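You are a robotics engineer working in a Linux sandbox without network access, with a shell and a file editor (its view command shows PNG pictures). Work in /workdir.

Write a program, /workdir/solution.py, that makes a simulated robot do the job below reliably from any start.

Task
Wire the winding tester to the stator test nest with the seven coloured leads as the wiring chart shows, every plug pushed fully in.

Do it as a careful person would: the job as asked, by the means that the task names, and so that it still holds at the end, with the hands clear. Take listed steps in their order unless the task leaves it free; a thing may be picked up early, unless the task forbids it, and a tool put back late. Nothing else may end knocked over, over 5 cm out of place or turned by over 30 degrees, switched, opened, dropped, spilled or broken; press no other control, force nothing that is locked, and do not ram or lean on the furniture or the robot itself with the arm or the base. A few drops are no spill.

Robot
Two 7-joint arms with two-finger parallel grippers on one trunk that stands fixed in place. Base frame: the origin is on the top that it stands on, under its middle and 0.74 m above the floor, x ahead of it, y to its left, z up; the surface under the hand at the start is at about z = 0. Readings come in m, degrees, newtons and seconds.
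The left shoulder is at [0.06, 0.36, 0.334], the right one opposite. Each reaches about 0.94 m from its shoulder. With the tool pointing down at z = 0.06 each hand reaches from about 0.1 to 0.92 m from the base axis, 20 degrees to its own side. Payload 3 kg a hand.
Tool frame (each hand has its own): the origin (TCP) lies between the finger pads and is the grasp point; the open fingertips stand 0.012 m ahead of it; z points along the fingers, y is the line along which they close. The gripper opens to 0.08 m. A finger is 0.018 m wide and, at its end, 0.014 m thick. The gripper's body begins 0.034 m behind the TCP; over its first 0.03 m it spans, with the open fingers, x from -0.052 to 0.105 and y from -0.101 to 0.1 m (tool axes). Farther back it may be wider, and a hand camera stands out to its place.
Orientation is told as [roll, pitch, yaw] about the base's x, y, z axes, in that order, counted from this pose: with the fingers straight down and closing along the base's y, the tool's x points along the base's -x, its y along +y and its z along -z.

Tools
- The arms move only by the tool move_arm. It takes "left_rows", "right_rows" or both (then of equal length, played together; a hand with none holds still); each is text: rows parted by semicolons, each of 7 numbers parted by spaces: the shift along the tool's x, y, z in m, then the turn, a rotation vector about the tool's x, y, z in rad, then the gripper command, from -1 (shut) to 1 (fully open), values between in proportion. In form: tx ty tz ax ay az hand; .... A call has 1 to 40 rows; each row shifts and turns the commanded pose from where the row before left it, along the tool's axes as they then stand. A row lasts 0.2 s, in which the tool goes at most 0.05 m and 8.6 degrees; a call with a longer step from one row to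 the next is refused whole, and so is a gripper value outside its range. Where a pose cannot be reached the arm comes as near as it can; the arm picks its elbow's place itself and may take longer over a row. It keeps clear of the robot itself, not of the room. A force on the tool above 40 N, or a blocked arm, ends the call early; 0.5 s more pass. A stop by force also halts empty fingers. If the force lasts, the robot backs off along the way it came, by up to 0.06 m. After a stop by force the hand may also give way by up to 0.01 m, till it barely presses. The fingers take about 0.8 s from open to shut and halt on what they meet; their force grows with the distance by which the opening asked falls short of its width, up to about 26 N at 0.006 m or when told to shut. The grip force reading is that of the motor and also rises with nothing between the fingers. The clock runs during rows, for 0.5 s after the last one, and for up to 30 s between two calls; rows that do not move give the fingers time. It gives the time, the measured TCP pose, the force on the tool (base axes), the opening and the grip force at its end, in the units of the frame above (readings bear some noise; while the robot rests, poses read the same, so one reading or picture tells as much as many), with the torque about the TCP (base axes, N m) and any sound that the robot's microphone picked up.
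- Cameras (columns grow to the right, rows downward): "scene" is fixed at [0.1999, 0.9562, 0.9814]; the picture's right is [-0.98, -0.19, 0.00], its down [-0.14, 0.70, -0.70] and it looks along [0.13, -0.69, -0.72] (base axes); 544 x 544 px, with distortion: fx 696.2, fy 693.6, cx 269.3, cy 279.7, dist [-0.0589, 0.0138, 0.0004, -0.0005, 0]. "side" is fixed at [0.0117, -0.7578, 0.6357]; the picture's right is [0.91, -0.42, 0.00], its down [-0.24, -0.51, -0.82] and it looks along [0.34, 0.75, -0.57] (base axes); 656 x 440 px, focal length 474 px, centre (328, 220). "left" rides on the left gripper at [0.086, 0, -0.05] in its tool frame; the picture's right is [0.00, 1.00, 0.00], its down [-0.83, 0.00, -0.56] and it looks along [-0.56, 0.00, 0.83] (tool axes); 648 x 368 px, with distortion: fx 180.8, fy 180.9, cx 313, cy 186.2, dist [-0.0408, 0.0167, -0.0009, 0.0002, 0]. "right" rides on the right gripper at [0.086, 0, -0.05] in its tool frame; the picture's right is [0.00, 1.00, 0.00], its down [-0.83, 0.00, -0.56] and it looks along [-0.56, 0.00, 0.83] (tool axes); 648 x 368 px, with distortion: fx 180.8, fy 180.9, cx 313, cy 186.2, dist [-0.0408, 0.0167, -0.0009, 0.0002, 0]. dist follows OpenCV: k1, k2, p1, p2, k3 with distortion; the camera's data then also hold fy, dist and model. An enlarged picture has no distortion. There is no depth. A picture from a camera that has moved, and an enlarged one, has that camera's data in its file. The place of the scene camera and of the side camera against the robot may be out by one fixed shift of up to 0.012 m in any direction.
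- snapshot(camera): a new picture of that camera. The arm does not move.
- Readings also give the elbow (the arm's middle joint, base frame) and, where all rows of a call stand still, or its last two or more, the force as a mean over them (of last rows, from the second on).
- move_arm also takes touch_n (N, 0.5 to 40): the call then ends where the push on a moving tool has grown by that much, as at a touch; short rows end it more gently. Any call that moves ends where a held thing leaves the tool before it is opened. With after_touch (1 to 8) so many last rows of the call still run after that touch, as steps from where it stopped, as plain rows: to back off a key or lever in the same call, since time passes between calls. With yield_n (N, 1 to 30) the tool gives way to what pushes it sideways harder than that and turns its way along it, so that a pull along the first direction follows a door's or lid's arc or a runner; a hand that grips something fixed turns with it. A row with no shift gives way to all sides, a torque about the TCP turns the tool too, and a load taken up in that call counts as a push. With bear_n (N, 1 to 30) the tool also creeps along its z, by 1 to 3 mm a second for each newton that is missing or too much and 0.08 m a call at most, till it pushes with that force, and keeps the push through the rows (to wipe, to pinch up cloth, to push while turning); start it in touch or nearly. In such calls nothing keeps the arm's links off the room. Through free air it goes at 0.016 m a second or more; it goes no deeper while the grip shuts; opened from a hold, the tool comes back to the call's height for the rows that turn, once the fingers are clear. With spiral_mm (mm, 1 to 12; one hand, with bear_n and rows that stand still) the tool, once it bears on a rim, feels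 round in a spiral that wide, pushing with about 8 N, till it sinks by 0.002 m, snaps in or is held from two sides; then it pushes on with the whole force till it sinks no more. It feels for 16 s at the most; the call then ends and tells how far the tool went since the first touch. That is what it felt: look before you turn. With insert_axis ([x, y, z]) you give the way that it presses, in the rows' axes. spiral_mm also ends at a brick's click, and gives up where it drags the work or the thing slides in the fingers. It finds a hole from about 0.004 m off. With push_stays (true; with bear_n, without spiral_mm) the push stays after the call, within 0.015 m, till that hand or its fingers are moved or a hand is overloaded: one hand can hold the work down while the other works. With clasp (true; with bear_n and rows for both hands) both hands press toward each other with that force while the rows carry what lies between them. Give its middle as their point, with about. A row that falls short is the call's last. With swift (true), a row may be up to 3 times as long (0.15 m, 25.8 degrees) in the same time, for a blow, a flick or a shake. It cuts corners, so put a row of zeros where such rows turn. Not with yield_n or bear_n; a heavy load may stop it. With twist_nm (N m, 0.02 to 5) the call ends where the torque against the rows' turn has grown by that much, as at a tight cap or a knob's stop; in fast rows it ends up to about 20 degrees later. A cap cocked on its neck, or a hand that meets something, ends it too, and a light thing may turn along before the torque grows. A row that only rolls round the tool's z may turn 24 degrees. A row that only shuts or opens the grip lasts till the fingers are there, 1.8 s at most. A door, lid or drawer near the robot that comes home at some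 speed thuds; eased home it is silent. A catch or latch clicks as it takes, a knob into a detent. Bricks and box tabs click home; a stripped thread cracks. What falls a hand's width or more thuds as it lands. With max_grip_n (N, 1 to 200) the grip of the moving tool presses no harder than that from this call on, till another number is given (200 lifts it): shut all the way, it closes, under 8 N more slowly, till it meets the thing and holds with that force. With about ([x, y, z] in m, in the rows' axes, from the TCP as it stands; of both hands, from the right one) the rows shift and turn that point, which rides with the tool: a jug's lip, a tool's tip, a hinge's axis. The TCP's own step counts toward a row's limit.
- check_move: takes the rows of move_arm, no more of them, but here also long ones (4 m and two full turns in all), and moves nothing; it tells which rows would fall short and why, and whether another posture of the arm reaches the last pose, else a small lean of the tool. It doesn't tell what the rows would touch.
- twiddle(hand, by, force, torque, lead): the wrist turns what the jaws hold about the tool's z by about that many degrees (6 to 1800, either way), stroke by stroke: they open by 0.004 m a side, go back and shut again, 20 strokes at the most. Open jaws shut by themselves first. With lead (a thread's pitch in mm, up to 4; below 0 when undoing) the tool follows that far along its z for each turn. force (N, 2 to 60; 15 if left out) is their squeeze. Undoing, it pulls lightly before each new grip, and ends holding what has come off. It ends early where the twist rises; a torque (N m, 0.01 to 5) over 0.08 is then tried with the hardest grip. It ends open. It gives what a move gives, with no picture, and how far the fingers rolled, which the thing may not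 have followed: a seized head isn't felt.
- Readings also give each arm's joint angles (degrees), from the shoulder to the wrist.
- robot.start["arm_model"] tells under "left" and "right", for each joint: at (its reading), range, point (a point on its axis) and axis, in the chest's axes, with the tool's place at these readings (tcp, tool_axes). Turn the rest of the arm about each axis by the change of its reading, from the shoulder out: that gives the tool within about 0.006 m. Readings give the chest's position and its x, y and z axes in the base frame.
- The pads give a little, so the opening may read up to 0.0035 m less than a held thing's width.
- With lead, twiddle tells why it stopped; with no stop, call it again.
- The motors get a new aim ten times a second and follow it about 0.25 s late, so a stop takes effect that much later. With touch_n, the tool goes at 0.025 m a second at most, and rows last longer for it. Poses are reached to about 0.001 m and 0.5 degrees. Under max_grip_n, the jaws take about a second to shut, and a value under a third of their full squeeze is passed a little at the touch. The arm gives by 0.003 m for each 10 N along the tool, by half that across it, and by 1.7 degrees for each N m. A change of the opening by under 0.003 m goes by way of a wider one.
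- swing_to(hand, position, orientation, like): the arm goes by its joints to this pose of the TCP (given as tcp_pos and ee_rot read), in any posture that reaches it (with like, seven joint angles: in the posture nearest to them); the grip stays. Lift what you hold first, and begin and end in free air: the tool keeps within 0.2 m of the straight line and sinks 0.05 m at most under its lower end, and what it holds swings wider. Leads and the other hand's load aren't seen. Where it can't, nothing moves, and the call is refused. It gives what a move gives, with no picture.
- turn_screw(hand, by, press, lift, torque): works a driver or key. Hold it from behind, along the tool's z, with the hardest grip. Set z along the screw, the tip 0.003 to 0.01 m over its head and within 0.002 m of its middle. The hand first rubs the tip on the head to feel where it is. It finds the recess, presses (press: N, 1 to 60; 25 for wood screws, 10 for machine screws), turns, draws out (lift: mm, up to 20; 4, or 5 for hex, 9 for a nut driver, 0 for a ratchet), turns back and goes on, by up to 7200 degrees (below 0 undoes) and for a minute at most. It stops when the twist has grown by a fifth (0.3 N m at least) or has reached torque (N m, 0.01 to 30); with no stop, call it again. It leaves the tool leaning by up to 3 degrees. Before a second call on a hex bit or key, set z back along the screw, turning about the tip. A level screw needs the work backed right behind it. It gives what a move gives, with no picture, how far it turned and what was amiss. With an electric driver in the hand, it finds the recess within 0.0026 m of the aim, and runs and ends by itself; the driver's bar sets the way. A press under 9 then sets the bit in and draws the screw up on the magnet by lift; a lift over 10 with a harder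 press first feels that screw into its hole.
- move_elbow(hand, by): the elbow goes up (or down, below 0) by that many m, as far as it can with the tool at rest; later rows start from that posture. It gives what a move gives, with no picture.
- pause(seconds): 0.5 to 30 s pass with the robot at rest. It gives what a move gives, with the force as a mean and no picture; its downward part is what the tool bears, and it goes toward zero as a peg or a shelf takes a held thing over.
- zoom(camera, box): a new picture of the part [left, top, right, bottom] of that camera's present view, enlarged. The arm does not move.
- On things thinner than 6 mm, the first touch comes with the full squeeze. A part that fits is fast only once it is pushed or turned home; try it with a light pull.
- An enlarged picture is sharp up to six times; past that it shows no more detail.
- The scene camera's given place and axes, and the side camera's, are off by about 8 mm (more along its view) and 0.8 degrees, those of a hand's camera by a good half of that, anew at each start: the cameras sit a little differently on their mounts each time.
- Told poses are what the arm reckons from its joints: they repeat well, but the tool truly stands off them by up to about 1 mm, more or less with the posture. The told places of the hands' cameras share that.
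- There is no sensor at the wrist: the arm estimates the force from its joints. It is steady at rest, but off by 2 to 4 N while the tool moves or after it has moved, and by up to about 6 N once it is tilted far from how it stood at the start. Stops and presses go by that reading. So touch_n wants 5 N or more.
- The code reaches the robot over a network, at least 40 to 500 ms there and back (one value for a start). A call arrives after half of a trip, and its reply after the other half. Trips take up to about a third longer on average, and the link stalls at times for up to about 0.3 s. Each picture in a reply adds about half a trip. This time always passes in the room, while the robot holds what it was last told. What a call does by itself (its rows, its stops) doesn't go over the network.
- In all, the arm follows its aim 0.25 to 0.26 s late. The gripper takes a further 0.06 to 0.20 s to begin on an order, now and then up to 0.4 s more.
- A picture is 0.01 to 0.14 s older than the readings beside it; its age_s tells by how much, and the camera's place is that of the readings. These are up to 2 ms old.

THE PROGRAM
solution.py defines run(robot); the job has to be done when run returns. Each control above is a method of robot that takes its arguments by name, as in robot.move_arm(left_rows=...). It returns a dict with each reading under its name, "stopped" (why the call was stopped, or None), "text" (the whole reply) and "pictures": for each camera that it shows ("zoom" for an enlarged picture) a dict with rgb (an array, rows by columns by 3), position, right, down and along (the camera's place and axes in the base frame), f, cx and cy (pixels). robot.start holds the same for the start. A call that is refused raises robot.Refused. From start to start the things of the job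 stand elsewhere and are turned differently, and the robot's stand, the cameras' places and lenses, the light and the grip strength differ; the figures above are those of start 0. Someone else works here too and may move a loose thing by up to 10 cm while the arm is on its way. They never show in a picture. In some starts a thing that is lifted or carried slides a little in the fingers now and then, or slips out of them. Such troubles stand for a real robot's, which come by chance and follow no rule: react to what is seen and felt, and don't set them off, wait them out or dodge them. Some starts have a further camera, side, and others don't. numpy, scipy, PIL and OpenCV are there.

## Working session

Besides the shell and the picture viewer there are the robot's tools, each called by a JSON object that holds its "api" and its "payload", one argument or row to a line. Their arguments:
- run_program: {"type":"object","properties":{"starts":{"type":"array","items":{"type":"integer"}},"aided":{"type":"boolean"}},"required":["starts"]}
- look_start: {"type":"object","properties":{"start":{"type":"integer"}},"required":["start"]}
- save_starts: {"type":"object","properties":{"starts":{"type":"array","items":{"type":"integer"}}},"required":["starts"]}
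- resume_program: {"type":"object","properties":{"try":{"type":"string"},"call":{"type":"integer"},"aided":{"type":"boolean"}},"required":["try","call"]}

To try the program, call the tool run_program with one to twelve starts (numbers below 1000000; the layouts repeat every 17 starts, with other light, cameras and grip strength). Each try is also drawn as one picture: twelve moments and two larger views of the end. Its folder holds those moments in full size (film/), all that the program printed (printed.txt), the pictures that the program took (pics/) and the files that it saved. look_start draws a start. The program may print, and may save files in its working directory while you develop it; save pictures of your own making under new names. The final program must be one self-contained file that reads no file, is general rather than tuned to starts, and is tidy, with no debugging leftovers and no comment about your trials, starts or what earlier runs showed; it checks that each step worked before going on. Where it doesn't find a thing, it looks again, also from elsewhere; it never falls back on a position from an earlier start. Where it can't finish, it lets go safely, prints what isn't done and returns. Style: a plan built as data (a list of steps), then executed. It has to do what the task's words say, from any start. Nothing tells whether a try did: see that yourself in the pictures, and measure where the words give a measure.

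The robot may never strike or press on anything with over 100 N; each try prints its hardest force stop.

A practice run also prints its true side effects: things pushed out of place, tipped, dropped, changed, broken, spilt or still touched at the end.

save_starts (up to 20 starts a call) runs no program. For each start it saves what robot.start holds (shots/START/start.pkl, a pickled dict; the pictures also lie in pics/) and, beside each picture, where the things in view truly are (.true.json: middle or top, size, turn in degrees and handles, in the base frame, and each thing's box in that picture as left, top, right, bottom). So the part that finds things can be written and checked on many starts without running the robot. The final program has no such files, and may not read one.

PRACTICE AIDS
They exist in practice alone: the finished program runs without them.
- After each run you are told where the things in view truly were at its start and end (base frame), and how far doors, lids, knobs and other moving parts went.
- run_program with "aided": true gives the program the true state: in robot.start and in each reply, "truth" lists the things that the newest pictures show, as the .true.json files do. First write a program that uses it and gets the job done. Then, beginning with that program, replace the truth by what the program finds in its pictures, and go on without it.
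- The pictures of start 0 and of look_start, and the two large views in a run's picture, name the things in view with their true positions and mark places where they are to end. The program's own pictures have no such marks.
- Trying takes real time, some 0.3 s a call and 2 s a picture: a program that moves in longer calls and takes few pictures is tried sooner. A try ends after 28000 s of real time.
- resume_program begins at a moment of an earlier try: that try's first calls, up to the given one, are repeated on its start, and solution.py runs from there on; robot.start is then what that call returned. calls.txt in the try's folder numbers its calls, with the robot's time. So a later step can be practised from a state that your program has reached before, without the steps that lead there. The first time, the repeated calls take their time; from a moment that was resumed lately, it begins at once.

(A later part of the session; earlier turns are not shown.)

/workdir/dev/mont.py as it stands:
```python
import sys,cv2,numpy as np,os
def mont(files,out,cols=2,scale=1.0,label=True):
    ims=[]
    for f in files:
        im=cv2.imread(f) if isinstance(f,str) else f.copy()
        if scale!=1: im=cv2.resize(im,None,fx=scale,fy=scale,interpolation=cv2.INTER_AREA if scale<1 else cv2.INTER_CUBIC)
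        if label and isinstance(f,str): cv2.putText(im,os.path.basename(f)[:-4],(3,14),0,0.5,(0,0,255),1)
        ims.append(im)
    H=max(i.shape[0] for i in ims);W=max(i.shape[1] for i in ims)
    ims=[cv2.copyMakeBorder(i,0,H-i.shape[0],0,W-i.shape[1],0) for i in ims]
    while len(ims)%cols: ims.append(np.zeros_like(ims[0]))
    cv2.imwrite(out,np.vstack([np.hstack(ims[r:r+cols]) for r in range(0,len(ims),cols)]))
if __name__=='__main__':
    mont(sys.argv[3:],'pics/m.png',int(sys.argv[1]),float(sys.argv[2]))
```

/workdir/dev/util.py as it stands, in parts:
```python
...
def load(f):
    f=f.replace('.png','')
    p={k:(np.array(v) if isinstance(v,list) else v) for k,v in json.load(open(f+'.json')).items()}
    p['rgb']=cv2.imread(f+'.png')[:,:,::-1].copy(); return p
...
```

```bash
cd /workdir && cat runs/008_start1/log.txt runs/008_start6/log.txt | cut -c1-200; cut -c1-260 runs/008_start0/log.txt | grep -v '^lies' | head -70
```

```text
panel tester 0.1847 Panel([0.454, 0.18, 0.045] y1.50) 6
panel nest 0.0906 Panel([0.456, -0.138, 0.045] y-1.50) 3
panel tester 0.1333 Panel([0.444, 0.074, 0.045] y-1.50) 4
panel nest 0.1958 Panel([0.444, -0.14, 0.045] y0.00) 6
panel tester 0.1991 Panel([0.452, 0.18, 0.045] y1.50) 6
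panel nest 0.0844 Panel([0.456, -0.074, 0.045] y-4.50) 0
panel tester 0.1014 Panel([0.448, 0.138, 0.045] y-3.00) 3
panel nest 0.1865 Panel([0.444, -0.14, 0.045] y0.00) 6
panel tester 0.1924 Panel([0.442, 0.14, 0.045] y-1.50) 0
panel nest 0.0938 Panel([0.436, -0.128, 0.045] y-1.50) 0
panel tester 0.1035 Panel([0.452, -0.104, 0.045] y0.00) 5
panel nest 0.1821 Panel([0.446, -0.102, 0.045] y-1.50) 6
panel tester 0.1913 Panel([0.44, 0.142, 0.045] y-1.50) 0
panel nest 0.0792 Panel([0.438, -0.064, 0.045] y-4.50) 0
panel tester 0.1177 Panel([0.45, -0.198, 0.045] y-1.50) 4
panel nest 0.1807 Panel([0.446, -0.166, 0.045] y-1.50) 6
panel tester 0.2394 Panel([0.45, 0.09, 0.045] y-1.50) 7
panel nest 0.079 Panel([0.446, -0.192, 0.045] y-1.50) 3
panel tester 0.1134 Panel([0.45, -0.192, 0.045] y0.00) 7
panel nest 0.1895 Panel([0.444, -0.192, 0.045] y0.00) 7
boxes {'tester': 'Panel([0.4486, 0.09, 0.0452] y-0.18)', 'nest': 'Panel([0.4477, -0.19, 0.0452] y-0.16)'} {'left': [0.0016, 0.0007, 0.002, -0.0059, -0.0022, 0.0018], 'right': [-0.0005, 0.0002, 0.006, -0.0034, -0.0011, -0.0017]} 0.0003 [['l', 't', 3], ['l', 'n'
[['connect', 'blue'], ['connect', 'orange'], ['connect', 'yellow'], ['connect', 'black'], ['connect', 'green'], ['connect', 'red'], ['connect', 'white'], ['inspect'], ['withdraw']]
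== blue 58.8 [['Plug([0.3407, 0.1696] y117.2 s0.99)', 61], ['Plug([0.4081, -0.3788] y-80.9 s0.99)', 61]] map_002.jpg
shift left Pose([0.369, 0.1144, 0.0132] y349.2 p0.0 r0.0) 0.062 180 52
cable grip -0.0005 0.9105 0.0031 [-0.0, -0.0008, -0.0002]
lay 0.04 [0.2424, 0.0306, 0.0] -206.0 trail 0.0 Pose([0.2424, 0.0306, 0.088] y-26.0 p0.0 r0.0) Pose([0.3071, -0.001, 0.021] y-26.0 p0.0 r0.0)
== blue 82.7 [['Plug([0.2483, -0.0069] y-161.7 s0.99)', 61], ['Plug([0.4008, -0.3713] y-104.0 s0.98)', 61]] map_004.jpg
hover Plug([0.2483, -0.0069] y-161.7 s0.99) Plug([0.2451, -0.0089] y-162.0 s1.00) [] close_005.jpg
grip 0.0121 [0.0, -0.0005, -0.0001] [0.6, -0.3, -0.5] [78.3, 25.3, -17.8, 141.8, 58.4, 30.3, -155.5]
held0 []
held1 [] 0.0121 Pose([0.4029, 0.1222, 0.0534] y0.2 p-17.9 r-0.1) [1.0, 1.1, 1.5] [60.9, 26.5, -9.7, 135.1, 127.7, -12.4, -76.5]
push stopped in row 18 (left hand): the force on the tool changed by as much as was asked; the commanded pose now lies on the row's line, as far along as the tool got [0.0005, 0.0003, 0.0003] [-2.0, 1.0, -2.0] snap 0.0121
seated [0.4487, 0.122, 0.0452] []
short Pose([0.4147, 0.1222, 0.2148] y-0.3 p-18.6 r-0.1) Pose([0.3302, 0.1603, 0.31] y0.0 p20.0 r0.0) [65.2, 8.4, -23.5, 126.5, 163.4, -32.8, -125.1] time_s: 123.0
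left_tcp_pos: [0.4147, 0.1222, 0.2148]
left_ee_rot: [-0.1, -18.6, -0.3]
left_ft_force: [0.9, 0.9, -2.1]
left_ft_torque: [-0.28, -0.22, -0.01]
left_width: 0.0191
left_finger_force: 0.0
le
TROUBLE the left arm stopped: out of reach
short Pose([0.4147, 0.1237, 0.2192] y-0.2 p-18.7 r-0.6) Pose([0.3331, 0.133, 0.3223] y0.0 p20.0 r0.0) [64.9, 7.5, -23.4, 126.7, 163.4, -33.0, -125.3] time_s: 126.1
left_tcp_pos: [0.4147, 0.1237, 0.2192]
left_ee_rot: [-0.6, -18.7, -0.2]
left_ft_force: [0.4, 0.3, -2.3]
left_ft_torque: [0.08, -0.15, 0.0]
left_width: 0.0191
left_finger_force: 0.1
left_
TROUBLE the left arm stopped: out of reach
short Pose([0.4133, 0.1251, 0.2201] y-0.1 p-18.9 r-0.8) Pose([0.3012, 0.1834, 0.2955] y0.0 p20.0 r0.0) [65.0, 6.9, -23.4, 127.4, 162.9, -32.7, -124.8] time_s: 129.0
left_tcp_pos: [0.4133, 0.1251, 0.2201]
left_ee_rot: [-0.8, -18.9, -0.1]
left_ft_force: [0.8, -0.3, -2.5]
left_ft_torque: [0.14, -0.27, 0.18]
left_width: 0.0191
left_finger_force: 0.0
lef
TROUBLE the left arm stopped: out of reach
short Pose([0.4124, 0.1255, 0.2205] y-0.1 p-18.9 r-0.8) Pose([0.3491, 0.2089, 0.3038] y0.0 p20.0 r0.0) [65.2, 6.7, -23.4, 127.7, 162.6, -32.7, -124.5] time_s: 131.8
left_tcp_pos: [0.4124, 0.1255, 0.2205]
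left_ee_rot: [-0.8, -18.9, -0.1]
left_ft_force: [1.4, -0.4, -1.6]
left_ft_torque: [0.07, -0.28, 0.24]
left_width: 0.0191
left_finger_force: 0.2
lef
TROUBLE the left arm stopped: out of reach
short Pose([0.4114, 0.1267, 0.2205] y-0.1 p-18.4 r-0.9) Pose([0.3395, 0.1916, 0.2942] y0.0 p20.0 r0.0) [64.6, 6.6, -23.3, 127.6, 163.6, -32.9, -125.7] time_s: 134.8
left_tcp_pos: [0.4114, 0.1267, 0.2205]
left_ee_rot: [-0.9, -18.4, -0.1]
left_ft_force: [1.6, -0.1, -1.2]
left_ft_torque: [0.08, -0.02, 0.26]
left_width: 0.0191
left_finger_force: 0.0
lef
TROUBLE the left arm stopped: out of reach
short Pose([0.4106, 0.1273, 0.2202] y-0.1 p-18.4 r-0.9) Pose([0.344, 0.1507, 0.3034] y0.0 p20.0 r0.0) [64.6, 6.4, -23.2, 127.8, 163.4, -32.9, -125.5] time_s: 137.7
left_tcp_pos: [0.4106, 0.1273, 0.2202]
left_ee_rot: [-0.9, -18.4, -0.1]
left_ft_force: [1.5, 1.0, -1.0]
left_ft_torque: [0.06, -0.19, 0.11]
left_width: 0.0191
left_finger_force: 0.1
left
```

```bash
cd /workdir && grep -v '^lies\|^left_\|^right_\|^lef\|^le$\|^l$\|^panel\|^rig\|^ri' runs/008_start3/log.txt | cut -c1-230 | sed 's/stopped in row.*as far along as the tool got/STOP/' | head -75; python3 -c "
import json
for s in (0,3):
  for t in json.load(open(f'shots/{s}/pics/000_scene.true.json'))['things']:
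    if 'plug' not in t['name'] and 'lead' not in t['name']: print({k:v for k,v in t.items() if k!='box'})
"
```

```text
boxes {'tester': 'Panel([0.4478, -0.1395, 0.0452] y0.12)', 'nest': 'Panel([0.4479, -0.1395, 0.0452] y0.15)'} {'left': [0.0037, -0.0017, 0.0046, -0.0112, 0.0019, -0.0008], 'right': [-0.0021, 0.0008, -0.0018, 0.0083, 0.0049, -0.0039
[['connect', 'blue'], ['connect', 'orange'], ['connect', 'yellow'], ['connect', 'black'], ['connect', 'green'], ['connect', 'red'], ['connect', 'white'], ['inspect'], ['withdraw']]
== blue 56.7 [['Plug([0.3719, -0.3219] y-90.7 s0.99)', 61], ['Plug([0.4018, 0.2487] y86.2 s0.99)', 61]] map_002.jpg
hover Plug([0.4018, 0.2487] y86.2 s0.99) Plug([0.4017, 0.2514] y87.5 s1.00) [] close_003.jpg
short Pose([0.3999, 0.2245, 0.0711] y87.4 p-18.1 r-0.3) Pose([0.4005, 0.225, 0.04] y87.5 p-18.0 r0.0) [47.9, 39.5, 11.9, 109.4, 5.3, 16.0, -36.1] time_s: 69.7
TROUBLE the right arm stopped: stopped in row 2 (right hand): the force on the tool passed its limit at 40 N (the readings are from after the stop); the commanded pose is now the measured one
== blue 76.1 [['Plug([0.4014, 0.249] y86.5 s0.99)', 61], ['Plug([0.3717, -0.3222] y-91.2 s0.99)', 61]] map_004.jpg
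hover Plug([0.4014, 0.249] y86.5 s0.99) Plug([0.4017, 0.2515] y87.2 s1.00) [] close_005.jpg
short Pose([0.4013, 0.2264, 0.0713] y87.1 p-18.1 r-0.1) Pose([0.4004, 0.225, 0.04] y87.2 p-18.0 r0.0) [47.3, 39.9, 12.4, 108.7, 4.5, 16.5, -35.5] time_s: 91.9
TROUBLE the right arm stopped: stopped in row 2 (right hand): the force on the tool passed its limit at 46 N (the readings are from after the stop); the commanded pose is now the measured one
== blue 98.2 [['Plug([0.4015, 0.2489] y86.3 s0.99)', 61], ['Plug([0.3718, -0.322] y-91.0 s0.99)', 61]] map_006.jpg
hover Plug([0.4015, 0.2489] y86.3 s0.99) Plug([0.4014, 0.2511] y87.6 s1.00) [] close_007.jpg
short Pose([0.4008, 0.2244, 0.0709] y87.4 p-17.8 r-0.3) Pose([0.4003, 0.2247, 0.04] y87.6 p-18.0 r0.0) [46.6, 39.8, 12.9, 109.1, 2.9, 16.4, -34.5] time_s: 113.7
TROUBLE the right arm stopped: stopped in row 2 (right hand): the force on the tool passed its limit at 40 N (the readings are from after the stop); the commanded pose is now the measured one
== blue 119.8 [['Plug([0.3718, -0.3222] y-90.9 s0.99)', 61], ['Plug([0.4015, 0.2492] y86.3 s0.98)', 61]] map_008.jpg
hover Plug([0.4015, 0.2492] y86.3 s0.98) Plug([0.4015, 0.2513] y87.4 s1.00) [] close_009.jpg
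short Pose([0.3997, 0.2246, 0.0738] y87.5 p-18.0 r-0.5) Pose([0.4003, 0.2249, 0.04] y87.4 p-18.0 r0.0) [45.7, 39.5, 13.9, 109.5, 1.1, 16.1, -33.1] time_s: 135.0
TROUBLE the right arm stopped: stopped in row 2 (right hand): the force on the tool passed its limit at 42 N (the readings are from after the stop); the commanded pose is now the measured one
== blue 141.0 [['Plug([0.3718, -0.3218] y-91.1 s1.00)', 61], ['Plug([0.4016, 0.2488] y86.5 s0.99)', 61]] map_010.jpg
hover Plug([0.4016, 0.2488] y86.5 s0.99) Plug([0.4016, 0.2513] y87.5 s1.00) [] close_011.jpg
short Pose([0.4003, 0.2251, 0.0712] y87.4 p-18.0 r-0.1) Pose([0.4005, 0.2249, 0.04] y87.5 p-18.0 r0.0) [44.1, 40.2, 15.3, 109.1, -0.9, 16.4, -32.0] time_s: 155.9
TROUBLE the right arm stopped: stopped in row 2 (right hand): the force on the tool passed its limit at 40 N (the readings are from after the stop); the commanded pose is now the measured one
== orange 161.8 [['Plug([0.3579, 0.3369] y89.4 s1.00)', 61], ['Plug([0.3528, -0.2354] y-90.8 s0.99)', 61]] map_012.jpg
shift right Pose([0.3562, 0.267, 0.0152] y83.4 p-18.0 r0.0) 0.07 0 0
short Pose([0.3579, 0.2663, 0.0707] y83.1 p-17.7 r0.2) Pose([0.3582, 0.2668, 0.04] y83.4 p-18.0 r0.0) [48.6, 42.5, 15.6, 105.4, -10.3, 17.3, -15.0] time_s: 175.9
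TROUBLE the right arm stopped: stopped in row 2 (right hand): the force on the tool passed its limit at 40 N (the readings are from after the stop); the commanded pose is now the measured one
== orange 182.2 [['Plug([0.3582, 0.3384] y88.7 s0.99)', 61], ['Plug([0.3529, -0.2355] y-90.5 s0.98)', 61]] map_014.jpg
shift right Pose([0.3568, 0.2764, 0.0152] y60.7 p-18.0 r0.0) 0.062 0 -28
cable grip -0.0015 0.9493 0.0031 [0.0, -0.0006, -0.0005]
lay 0.054 [0.1571, 0.1798, 0.0] 75.7 trail 0.0 Pose([0.1571, 0.1798, 0.088] y75.7 p0.0 r0.0) Pose([0.1393, 0.1101, 0.021] y75.7 p0.0 r0.0)
== orange 213.3 [['Plug([0.3613, -0.2508] y-98.1 s0.99)', 61], ['Plug([0.097, 0.2008] y128.6 s0.62)', 61]] map_016.jpg
shift right Pose([0.1444, 0.1389, 0.0132] y122.6 p0.0 r0.0) 0.078 0 0
cable grip 0.002 0.9072 0.0026 [-0.0005, -0.0005, -0.0005]
lay 0.05 [0.1571, 0.1998, 0.0] 107.6 trail 0.0 Pose([0.1571, 0.1998, 0.103] y107.6 p0.0 r0.0) Pose([0.1837, 0.116, 0.021] y107.6 p0.0 r0.0)
== orange 243.6 [['Plug([0.0879, 0.2272] y153.1 s1.00)', 61], ['Plug([0.3706, -0.2331] y-67.0 s0.97)', 61]] map_018.jpg
shift right Pose([0.1748, 0.1748, 0.0132] y141.1 p0.0 r0.0) 0.102 0 0
cable grip -0.002 0.8678 0.0026 [-0.0007, 0.0002, 0.0001]
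lay 0.059 [0.1571, 0.1798, 0.0] 141.1 trail 0.0 Pose([0.1571, 0.1798, 0.127] y141.1 p0.0 r0.0) Pose([0.2443, 0.1095, 0.021] y141.1 p0.0 r0.0)
== orange 275.5 [['Plug([0.1522, 0.1528] y172.9 s1.00)', 61], ['Plug([0.3413, -0.2515] y-106.4 s0.98)', 61]] map_020.jpg
shift right Pose([0.2137, 0.1451, 0.0132] y172.9 p0.0 r0.0) 0.062 0 0
cable grip -0.0015 0.8817 0.0026 [-0.0001, -0.0006, 0.0002]
lay 0.077 [0.157, 0.2198, 0.0] 112.9 trail 0.0 Pose([0.157, 0.2198, 0.088] y112.9 p0.0 r0.0) Pose([0.185, 0.1535, 0.021] y112.9 p0.0 r0.0)
== orange 307.8 [['Plug([0.1546, 0.2139] y120.3 s1.00)', 61], ['Plug([0.3614, -0.2886] y-90.4 s1.00)', 61]] map_022.jpg
shift right Pose([0.1939, 0.1465, 0.0132] y92.3 p0.0 r0.0) 0.078 0 -28
cable grip -0.002 0.8646 0.0031 [0.0002, -0.0004, -0.0005]
lay 0.038 [0.1571, 0.1998, 0.0] 92.4 trail 0.0 Pose([0.1571, 0.1998, 0.103] y92.4 p0.0 r0.0) Pose([0.1608, 0.1119, 0.021] y92.4 p0.0 r0.0)
== orange 337.1 [['Plug([0.3612, -0.2884] y-94.1 s1.00)', 61], ['Plug([0.1391, 0.1949] y91.9 s0.99)', 61]] map_024.jpg
shift right Pose([0.1992, 0.0304, 0.0132] y142.9 p0.0 r0.0) 0.182 0 0
cable grip -0.0035 0.9001 0.0023 [-0.0008, 0.0003, -0.0003]
lay 0.093 [0.1694, 0.0599, 0.0] 142.6 trail 0.0 Pose([0.1694, 0.0599, 0.207] y142.6 p0.0 r0.0) Pose([0.2965, -0.0373, 0.021] y142.6 p0.0 r0.0)
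== orange 372.9 [['Plug([0.1528, 0.0708] y133.6 s1.00)', 41], ['Plug([0.3417, -0.2028] y-70.0 s0.98)', 41]] map_026.jpg
shift right Pose([0.2071, 0.0149, 0.0132] y167.6 p0.0 r0.0) 0.078 0 28
cable grip 0.0 0.8558 0.0023 [0.0004, -0.0006, -0.0002]
lay 0.079 [0.1575, 0.0198, 0.0] 197.3 trail 0.0 Pose([0.1575, 0.0198, 0.103] y197.3 p0.0 r0.0) Pose([0.2415, 0.046, 0.021] y197.3 p0.0 r0.0)
== orange 407.7 [['Plug([0.1669, 0.0211] y-141.7 s1.00)', 61], ['Plug([0.3359, -0.2075] y-87.8 s0.95)', 61]] map_028.jpg
shift right Pose([0.2854, 0.0782, 0.0132] y-165.7 p0.0 r0.0) 0.134 0 0
cable grip 0.002 0.891 0.0026 [-0.0004, 0.0008, 0.0001]
lay 0.084 [0.1574, 0.0398, 0.0] 194.6 trail 0.0 Pose([0.1574, 0.0398, 0.159] y194.6 p0.0 r0.0) Pose([0.2968, 0.0761, 0.021] y194.6 p0.0 r0.0)
TROUBLE the orange lead does not come to lie where it can be gripped
== orange 446.9 [['Plug([0.1671, 0.0377] y-141.2 s1.00)', 61], ['Plug([0.3327, -0.2111] y-106.2 s0.98)', 61]] map_030.jpg
shift right Pose([0.2849, 0.0898, 0.0132] y-177.2 p0.0 r0.0) 0.134 0 0
cable grip -0.003 0.8842 0.0 [0.0003, 0.0001, -0.0002]
TROUBLE the fingers missed the orange lead
== orange 475.2 [['Plug([0.1671, 0.0379] y-140.9 s1.00)', 61], ['Plug([0.3328, -0.2107] y-105.8 s0.98)', 61]] map_032.jpg
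shift right Pose([0.3096, 0.0941, 0.0132] y-176.9 p0.0 r0.0) 0.158 0 0
cable grip -0.002 0.9169 0.0031 [-0.0002, -0.0007, 0.0]
lay 0.094 [0.1695, -0.0001, 0.0] 183.3 trail 0.0 Pose([0.1695, -0.0001, 0.183] y183.3 p0.0 r0.0) Pose([0.3293, 0.0091, 0.021] y183.3 p0.0 r0.0)
== orange 511.5 [['Plug([0.2062, -0.3781] y177.5 s0.78)', 42], ['Plug([0.4651, -0.3397] y2.8 s0.75)', 29]] map_034.jpg
shift right Pose([0.2914, -0.3726, 0.0152] y-192.5 p-18.0 r0.0) 0.086 0 -28
TROUBLE the orange lead is out of the hand's reach
== orange 535.2 [['Plug([0.2652, -0.234] y91.9 s1.00)', 61], ['Plug([0.301, -0.2996] y47.6 s1.00)', 61]] map_036.jpg
shift left Pose([0.2688, -0.344, 0.0132] y146.9 p0.0 r0.0) 0.11 0 52
TROUBLE the fingers came down on something
== yellow 563.2 [['Plug([0.3295, -0.3154] y-87.4 s0.99)', 61], ['Plug([0.3284, 0.2566] y93.6 s0.98)', 61]] map_038.jpg
hover Plug([0.3284, 0.2566] y93.6 s0.98) Plug([0.3281, 0.2583] y95.0 s1.00) [[[0.33, 0.239, 0.006], 90], [[0.328, -0.3, 0.006], 90]] close_039.jpg
```

View /workdir/runs/008_start3/film.png

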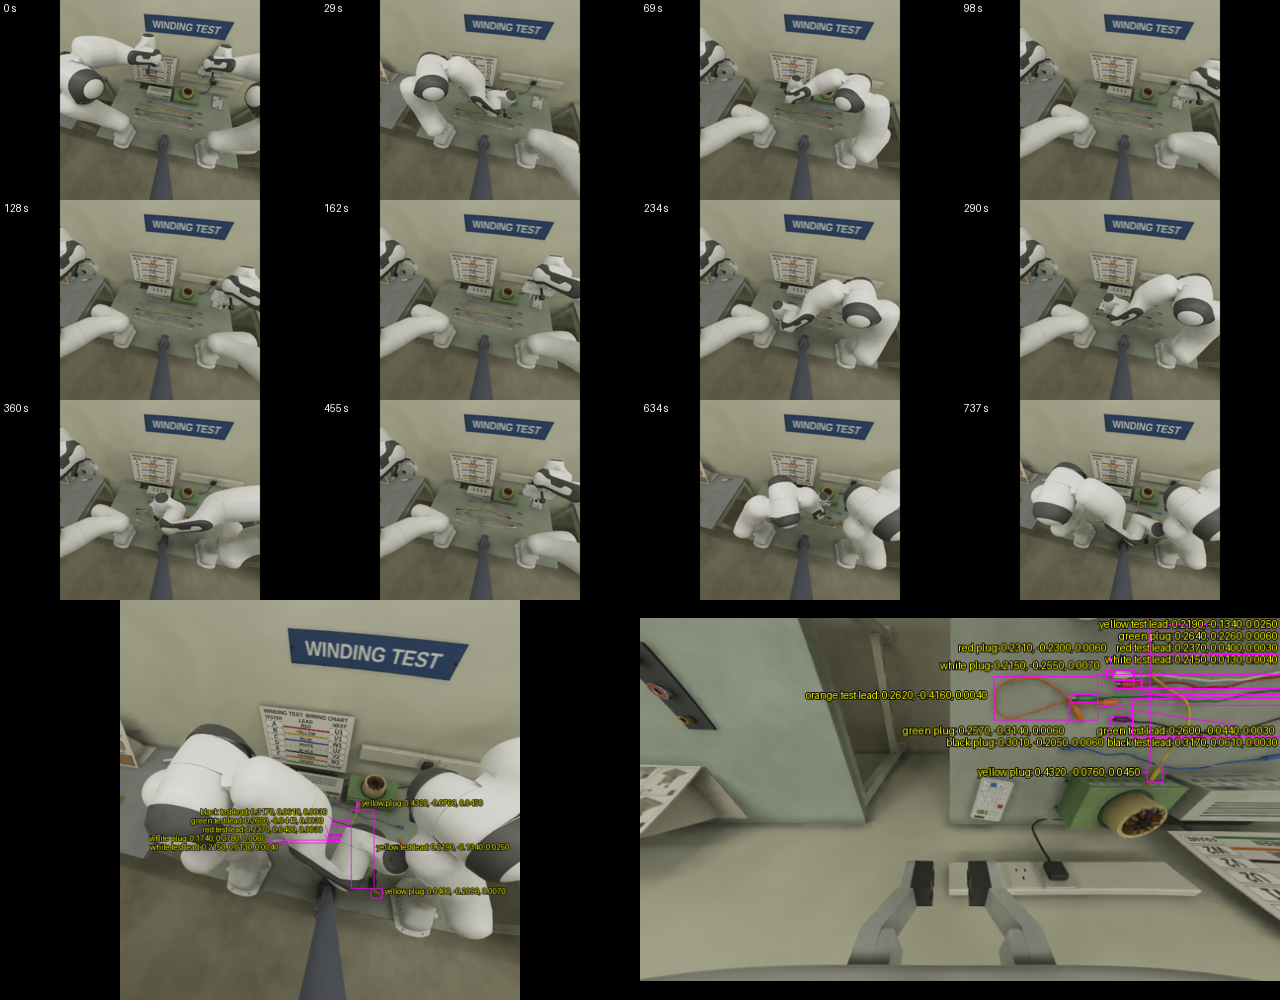

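```bash
cd /workdir && python3 dev/mont.py 3 0.8 $(ls runs/008_start6/pics/*zoom.png | sed -n 3,4p) $(ls runs/008_start1/pics/*zoom.png | sed -n 3,4p)  $(ls runs/008_start3/pics/*zoom.png | sed -n 3,4p) && cp pics/m.png pics/m1.png && cd runs/008_start3 && python3 ../../dev/mont.py 2 0.8 map_016.jpg map_018.jpg map_024.jpg map_032.jpg map_034.jpg map_036.jpg 2>/dev/null; cd /workdir; python3 dev/mont.py 2 0.75 runs/008_start3/map_0{16,18,24,32,34,36}.jpg
```

```text
(no output)
```

View /workdir/pics/m1.png

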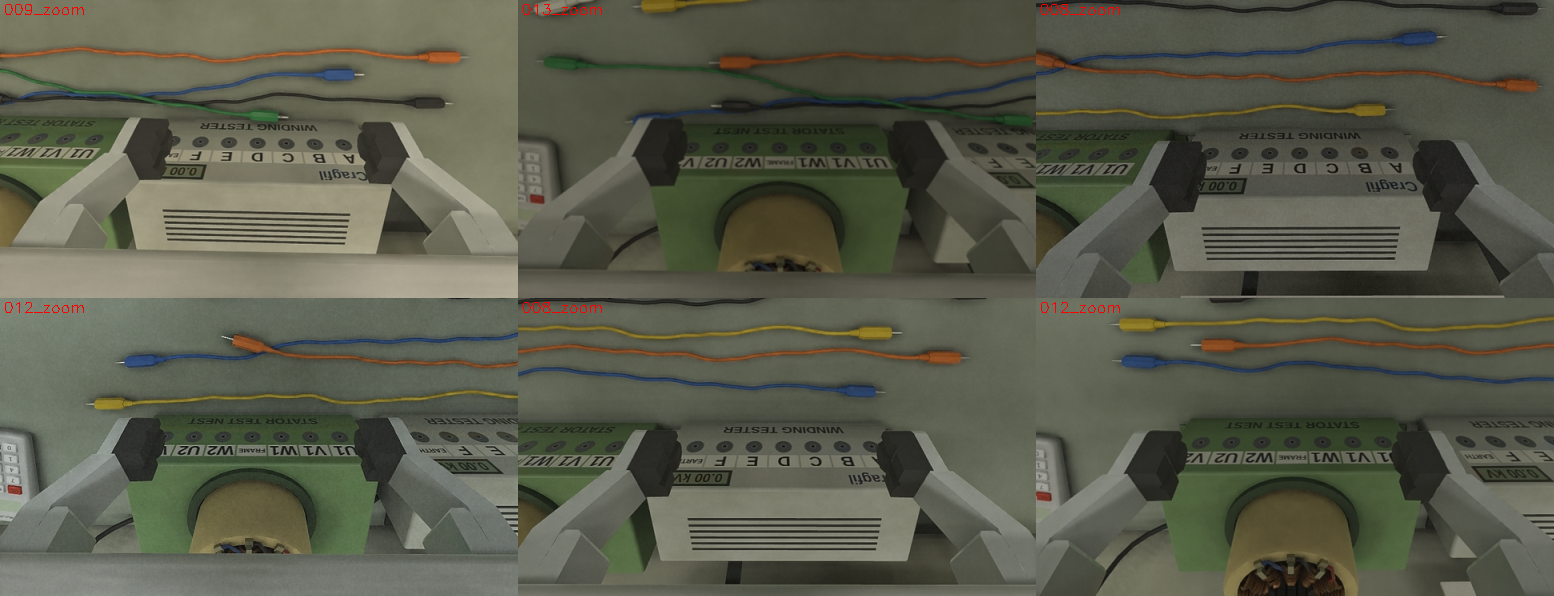

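View /workdir/pics/m.png

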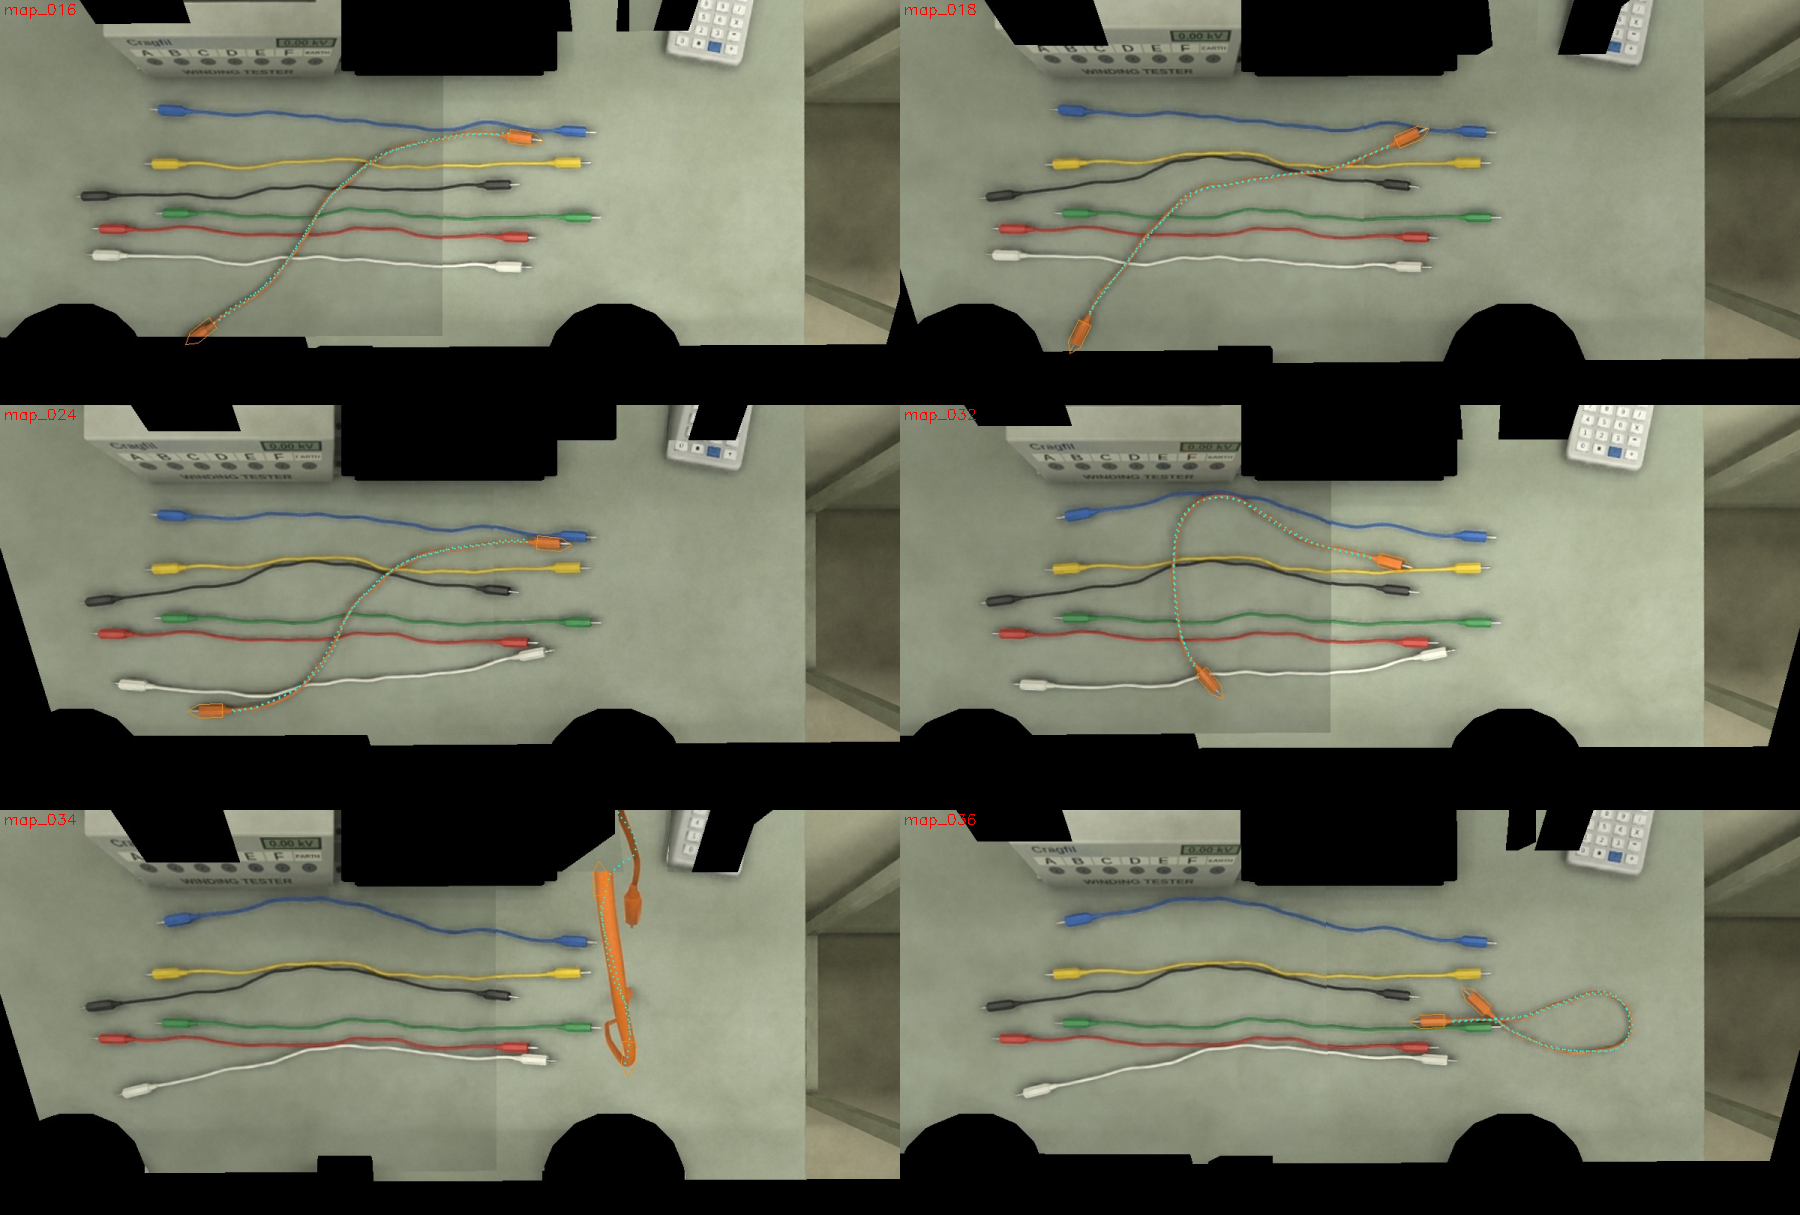

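```bash
cd /workdir && awk '$2>480 && $2<536' runs/008_start3/calls.txt | tr '\n' ';'; ls runs/008_start3/pics/*zoom.png | wc -l; python3 - <<'EOF'
import glob
calls=[l.split() for l in open('/workdir/runs/008_start3/calls.txt') if l[0].isdigit()]
z=[c for c in calls if c[3]=='zoom']; fs=sorted(glob.glob('/workdir/runs/008_start3/pics/*zoom.png'))
sel=[f for c,f in zip(z,fs) if 480<float(c[1])<530]
print(sel)
import sys; sys.path.insert(0,'/workdir/dev'); from mont import mont
mont(sel,'/workdir/pics/m.png',2,1.0)
EOF
```

```text
254 483.3 s move_arm;255 483.4 s check_move;256 489.9 s move_arm;257 490.0 s zoom;258 491.2 s move_arm;259 493.3 s move_arm;260 494.5 s move_arm;261 494.8 s check_move;262 498.2 s move_arm;263 502.7 s move_arm;264 503.8 s move_arm;265 505.0 s move_arm;266 511.5 s move_arm;267 511.6 s zoom;268 515.6 s move_arm;269 515.7 s zoom;270 520.5 s move_arm;271 520.7 s check_move;272 527.0 s move_arm;273 527.1 s zoom;274 528.1 s move_arm;275 529.5 s move_arm;276 535.2 s move_arm;277 535.3 s zoom;81
['/workdir/runs/008_start3/pics/298_zoom.png', '/workdir/runs/008_start3/pics/309_zoom.png', '/workdir/runs/008_start3/pics/311_zoom.png', '/workdir/runs/008_start3/pics/315_zoom.png']
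```

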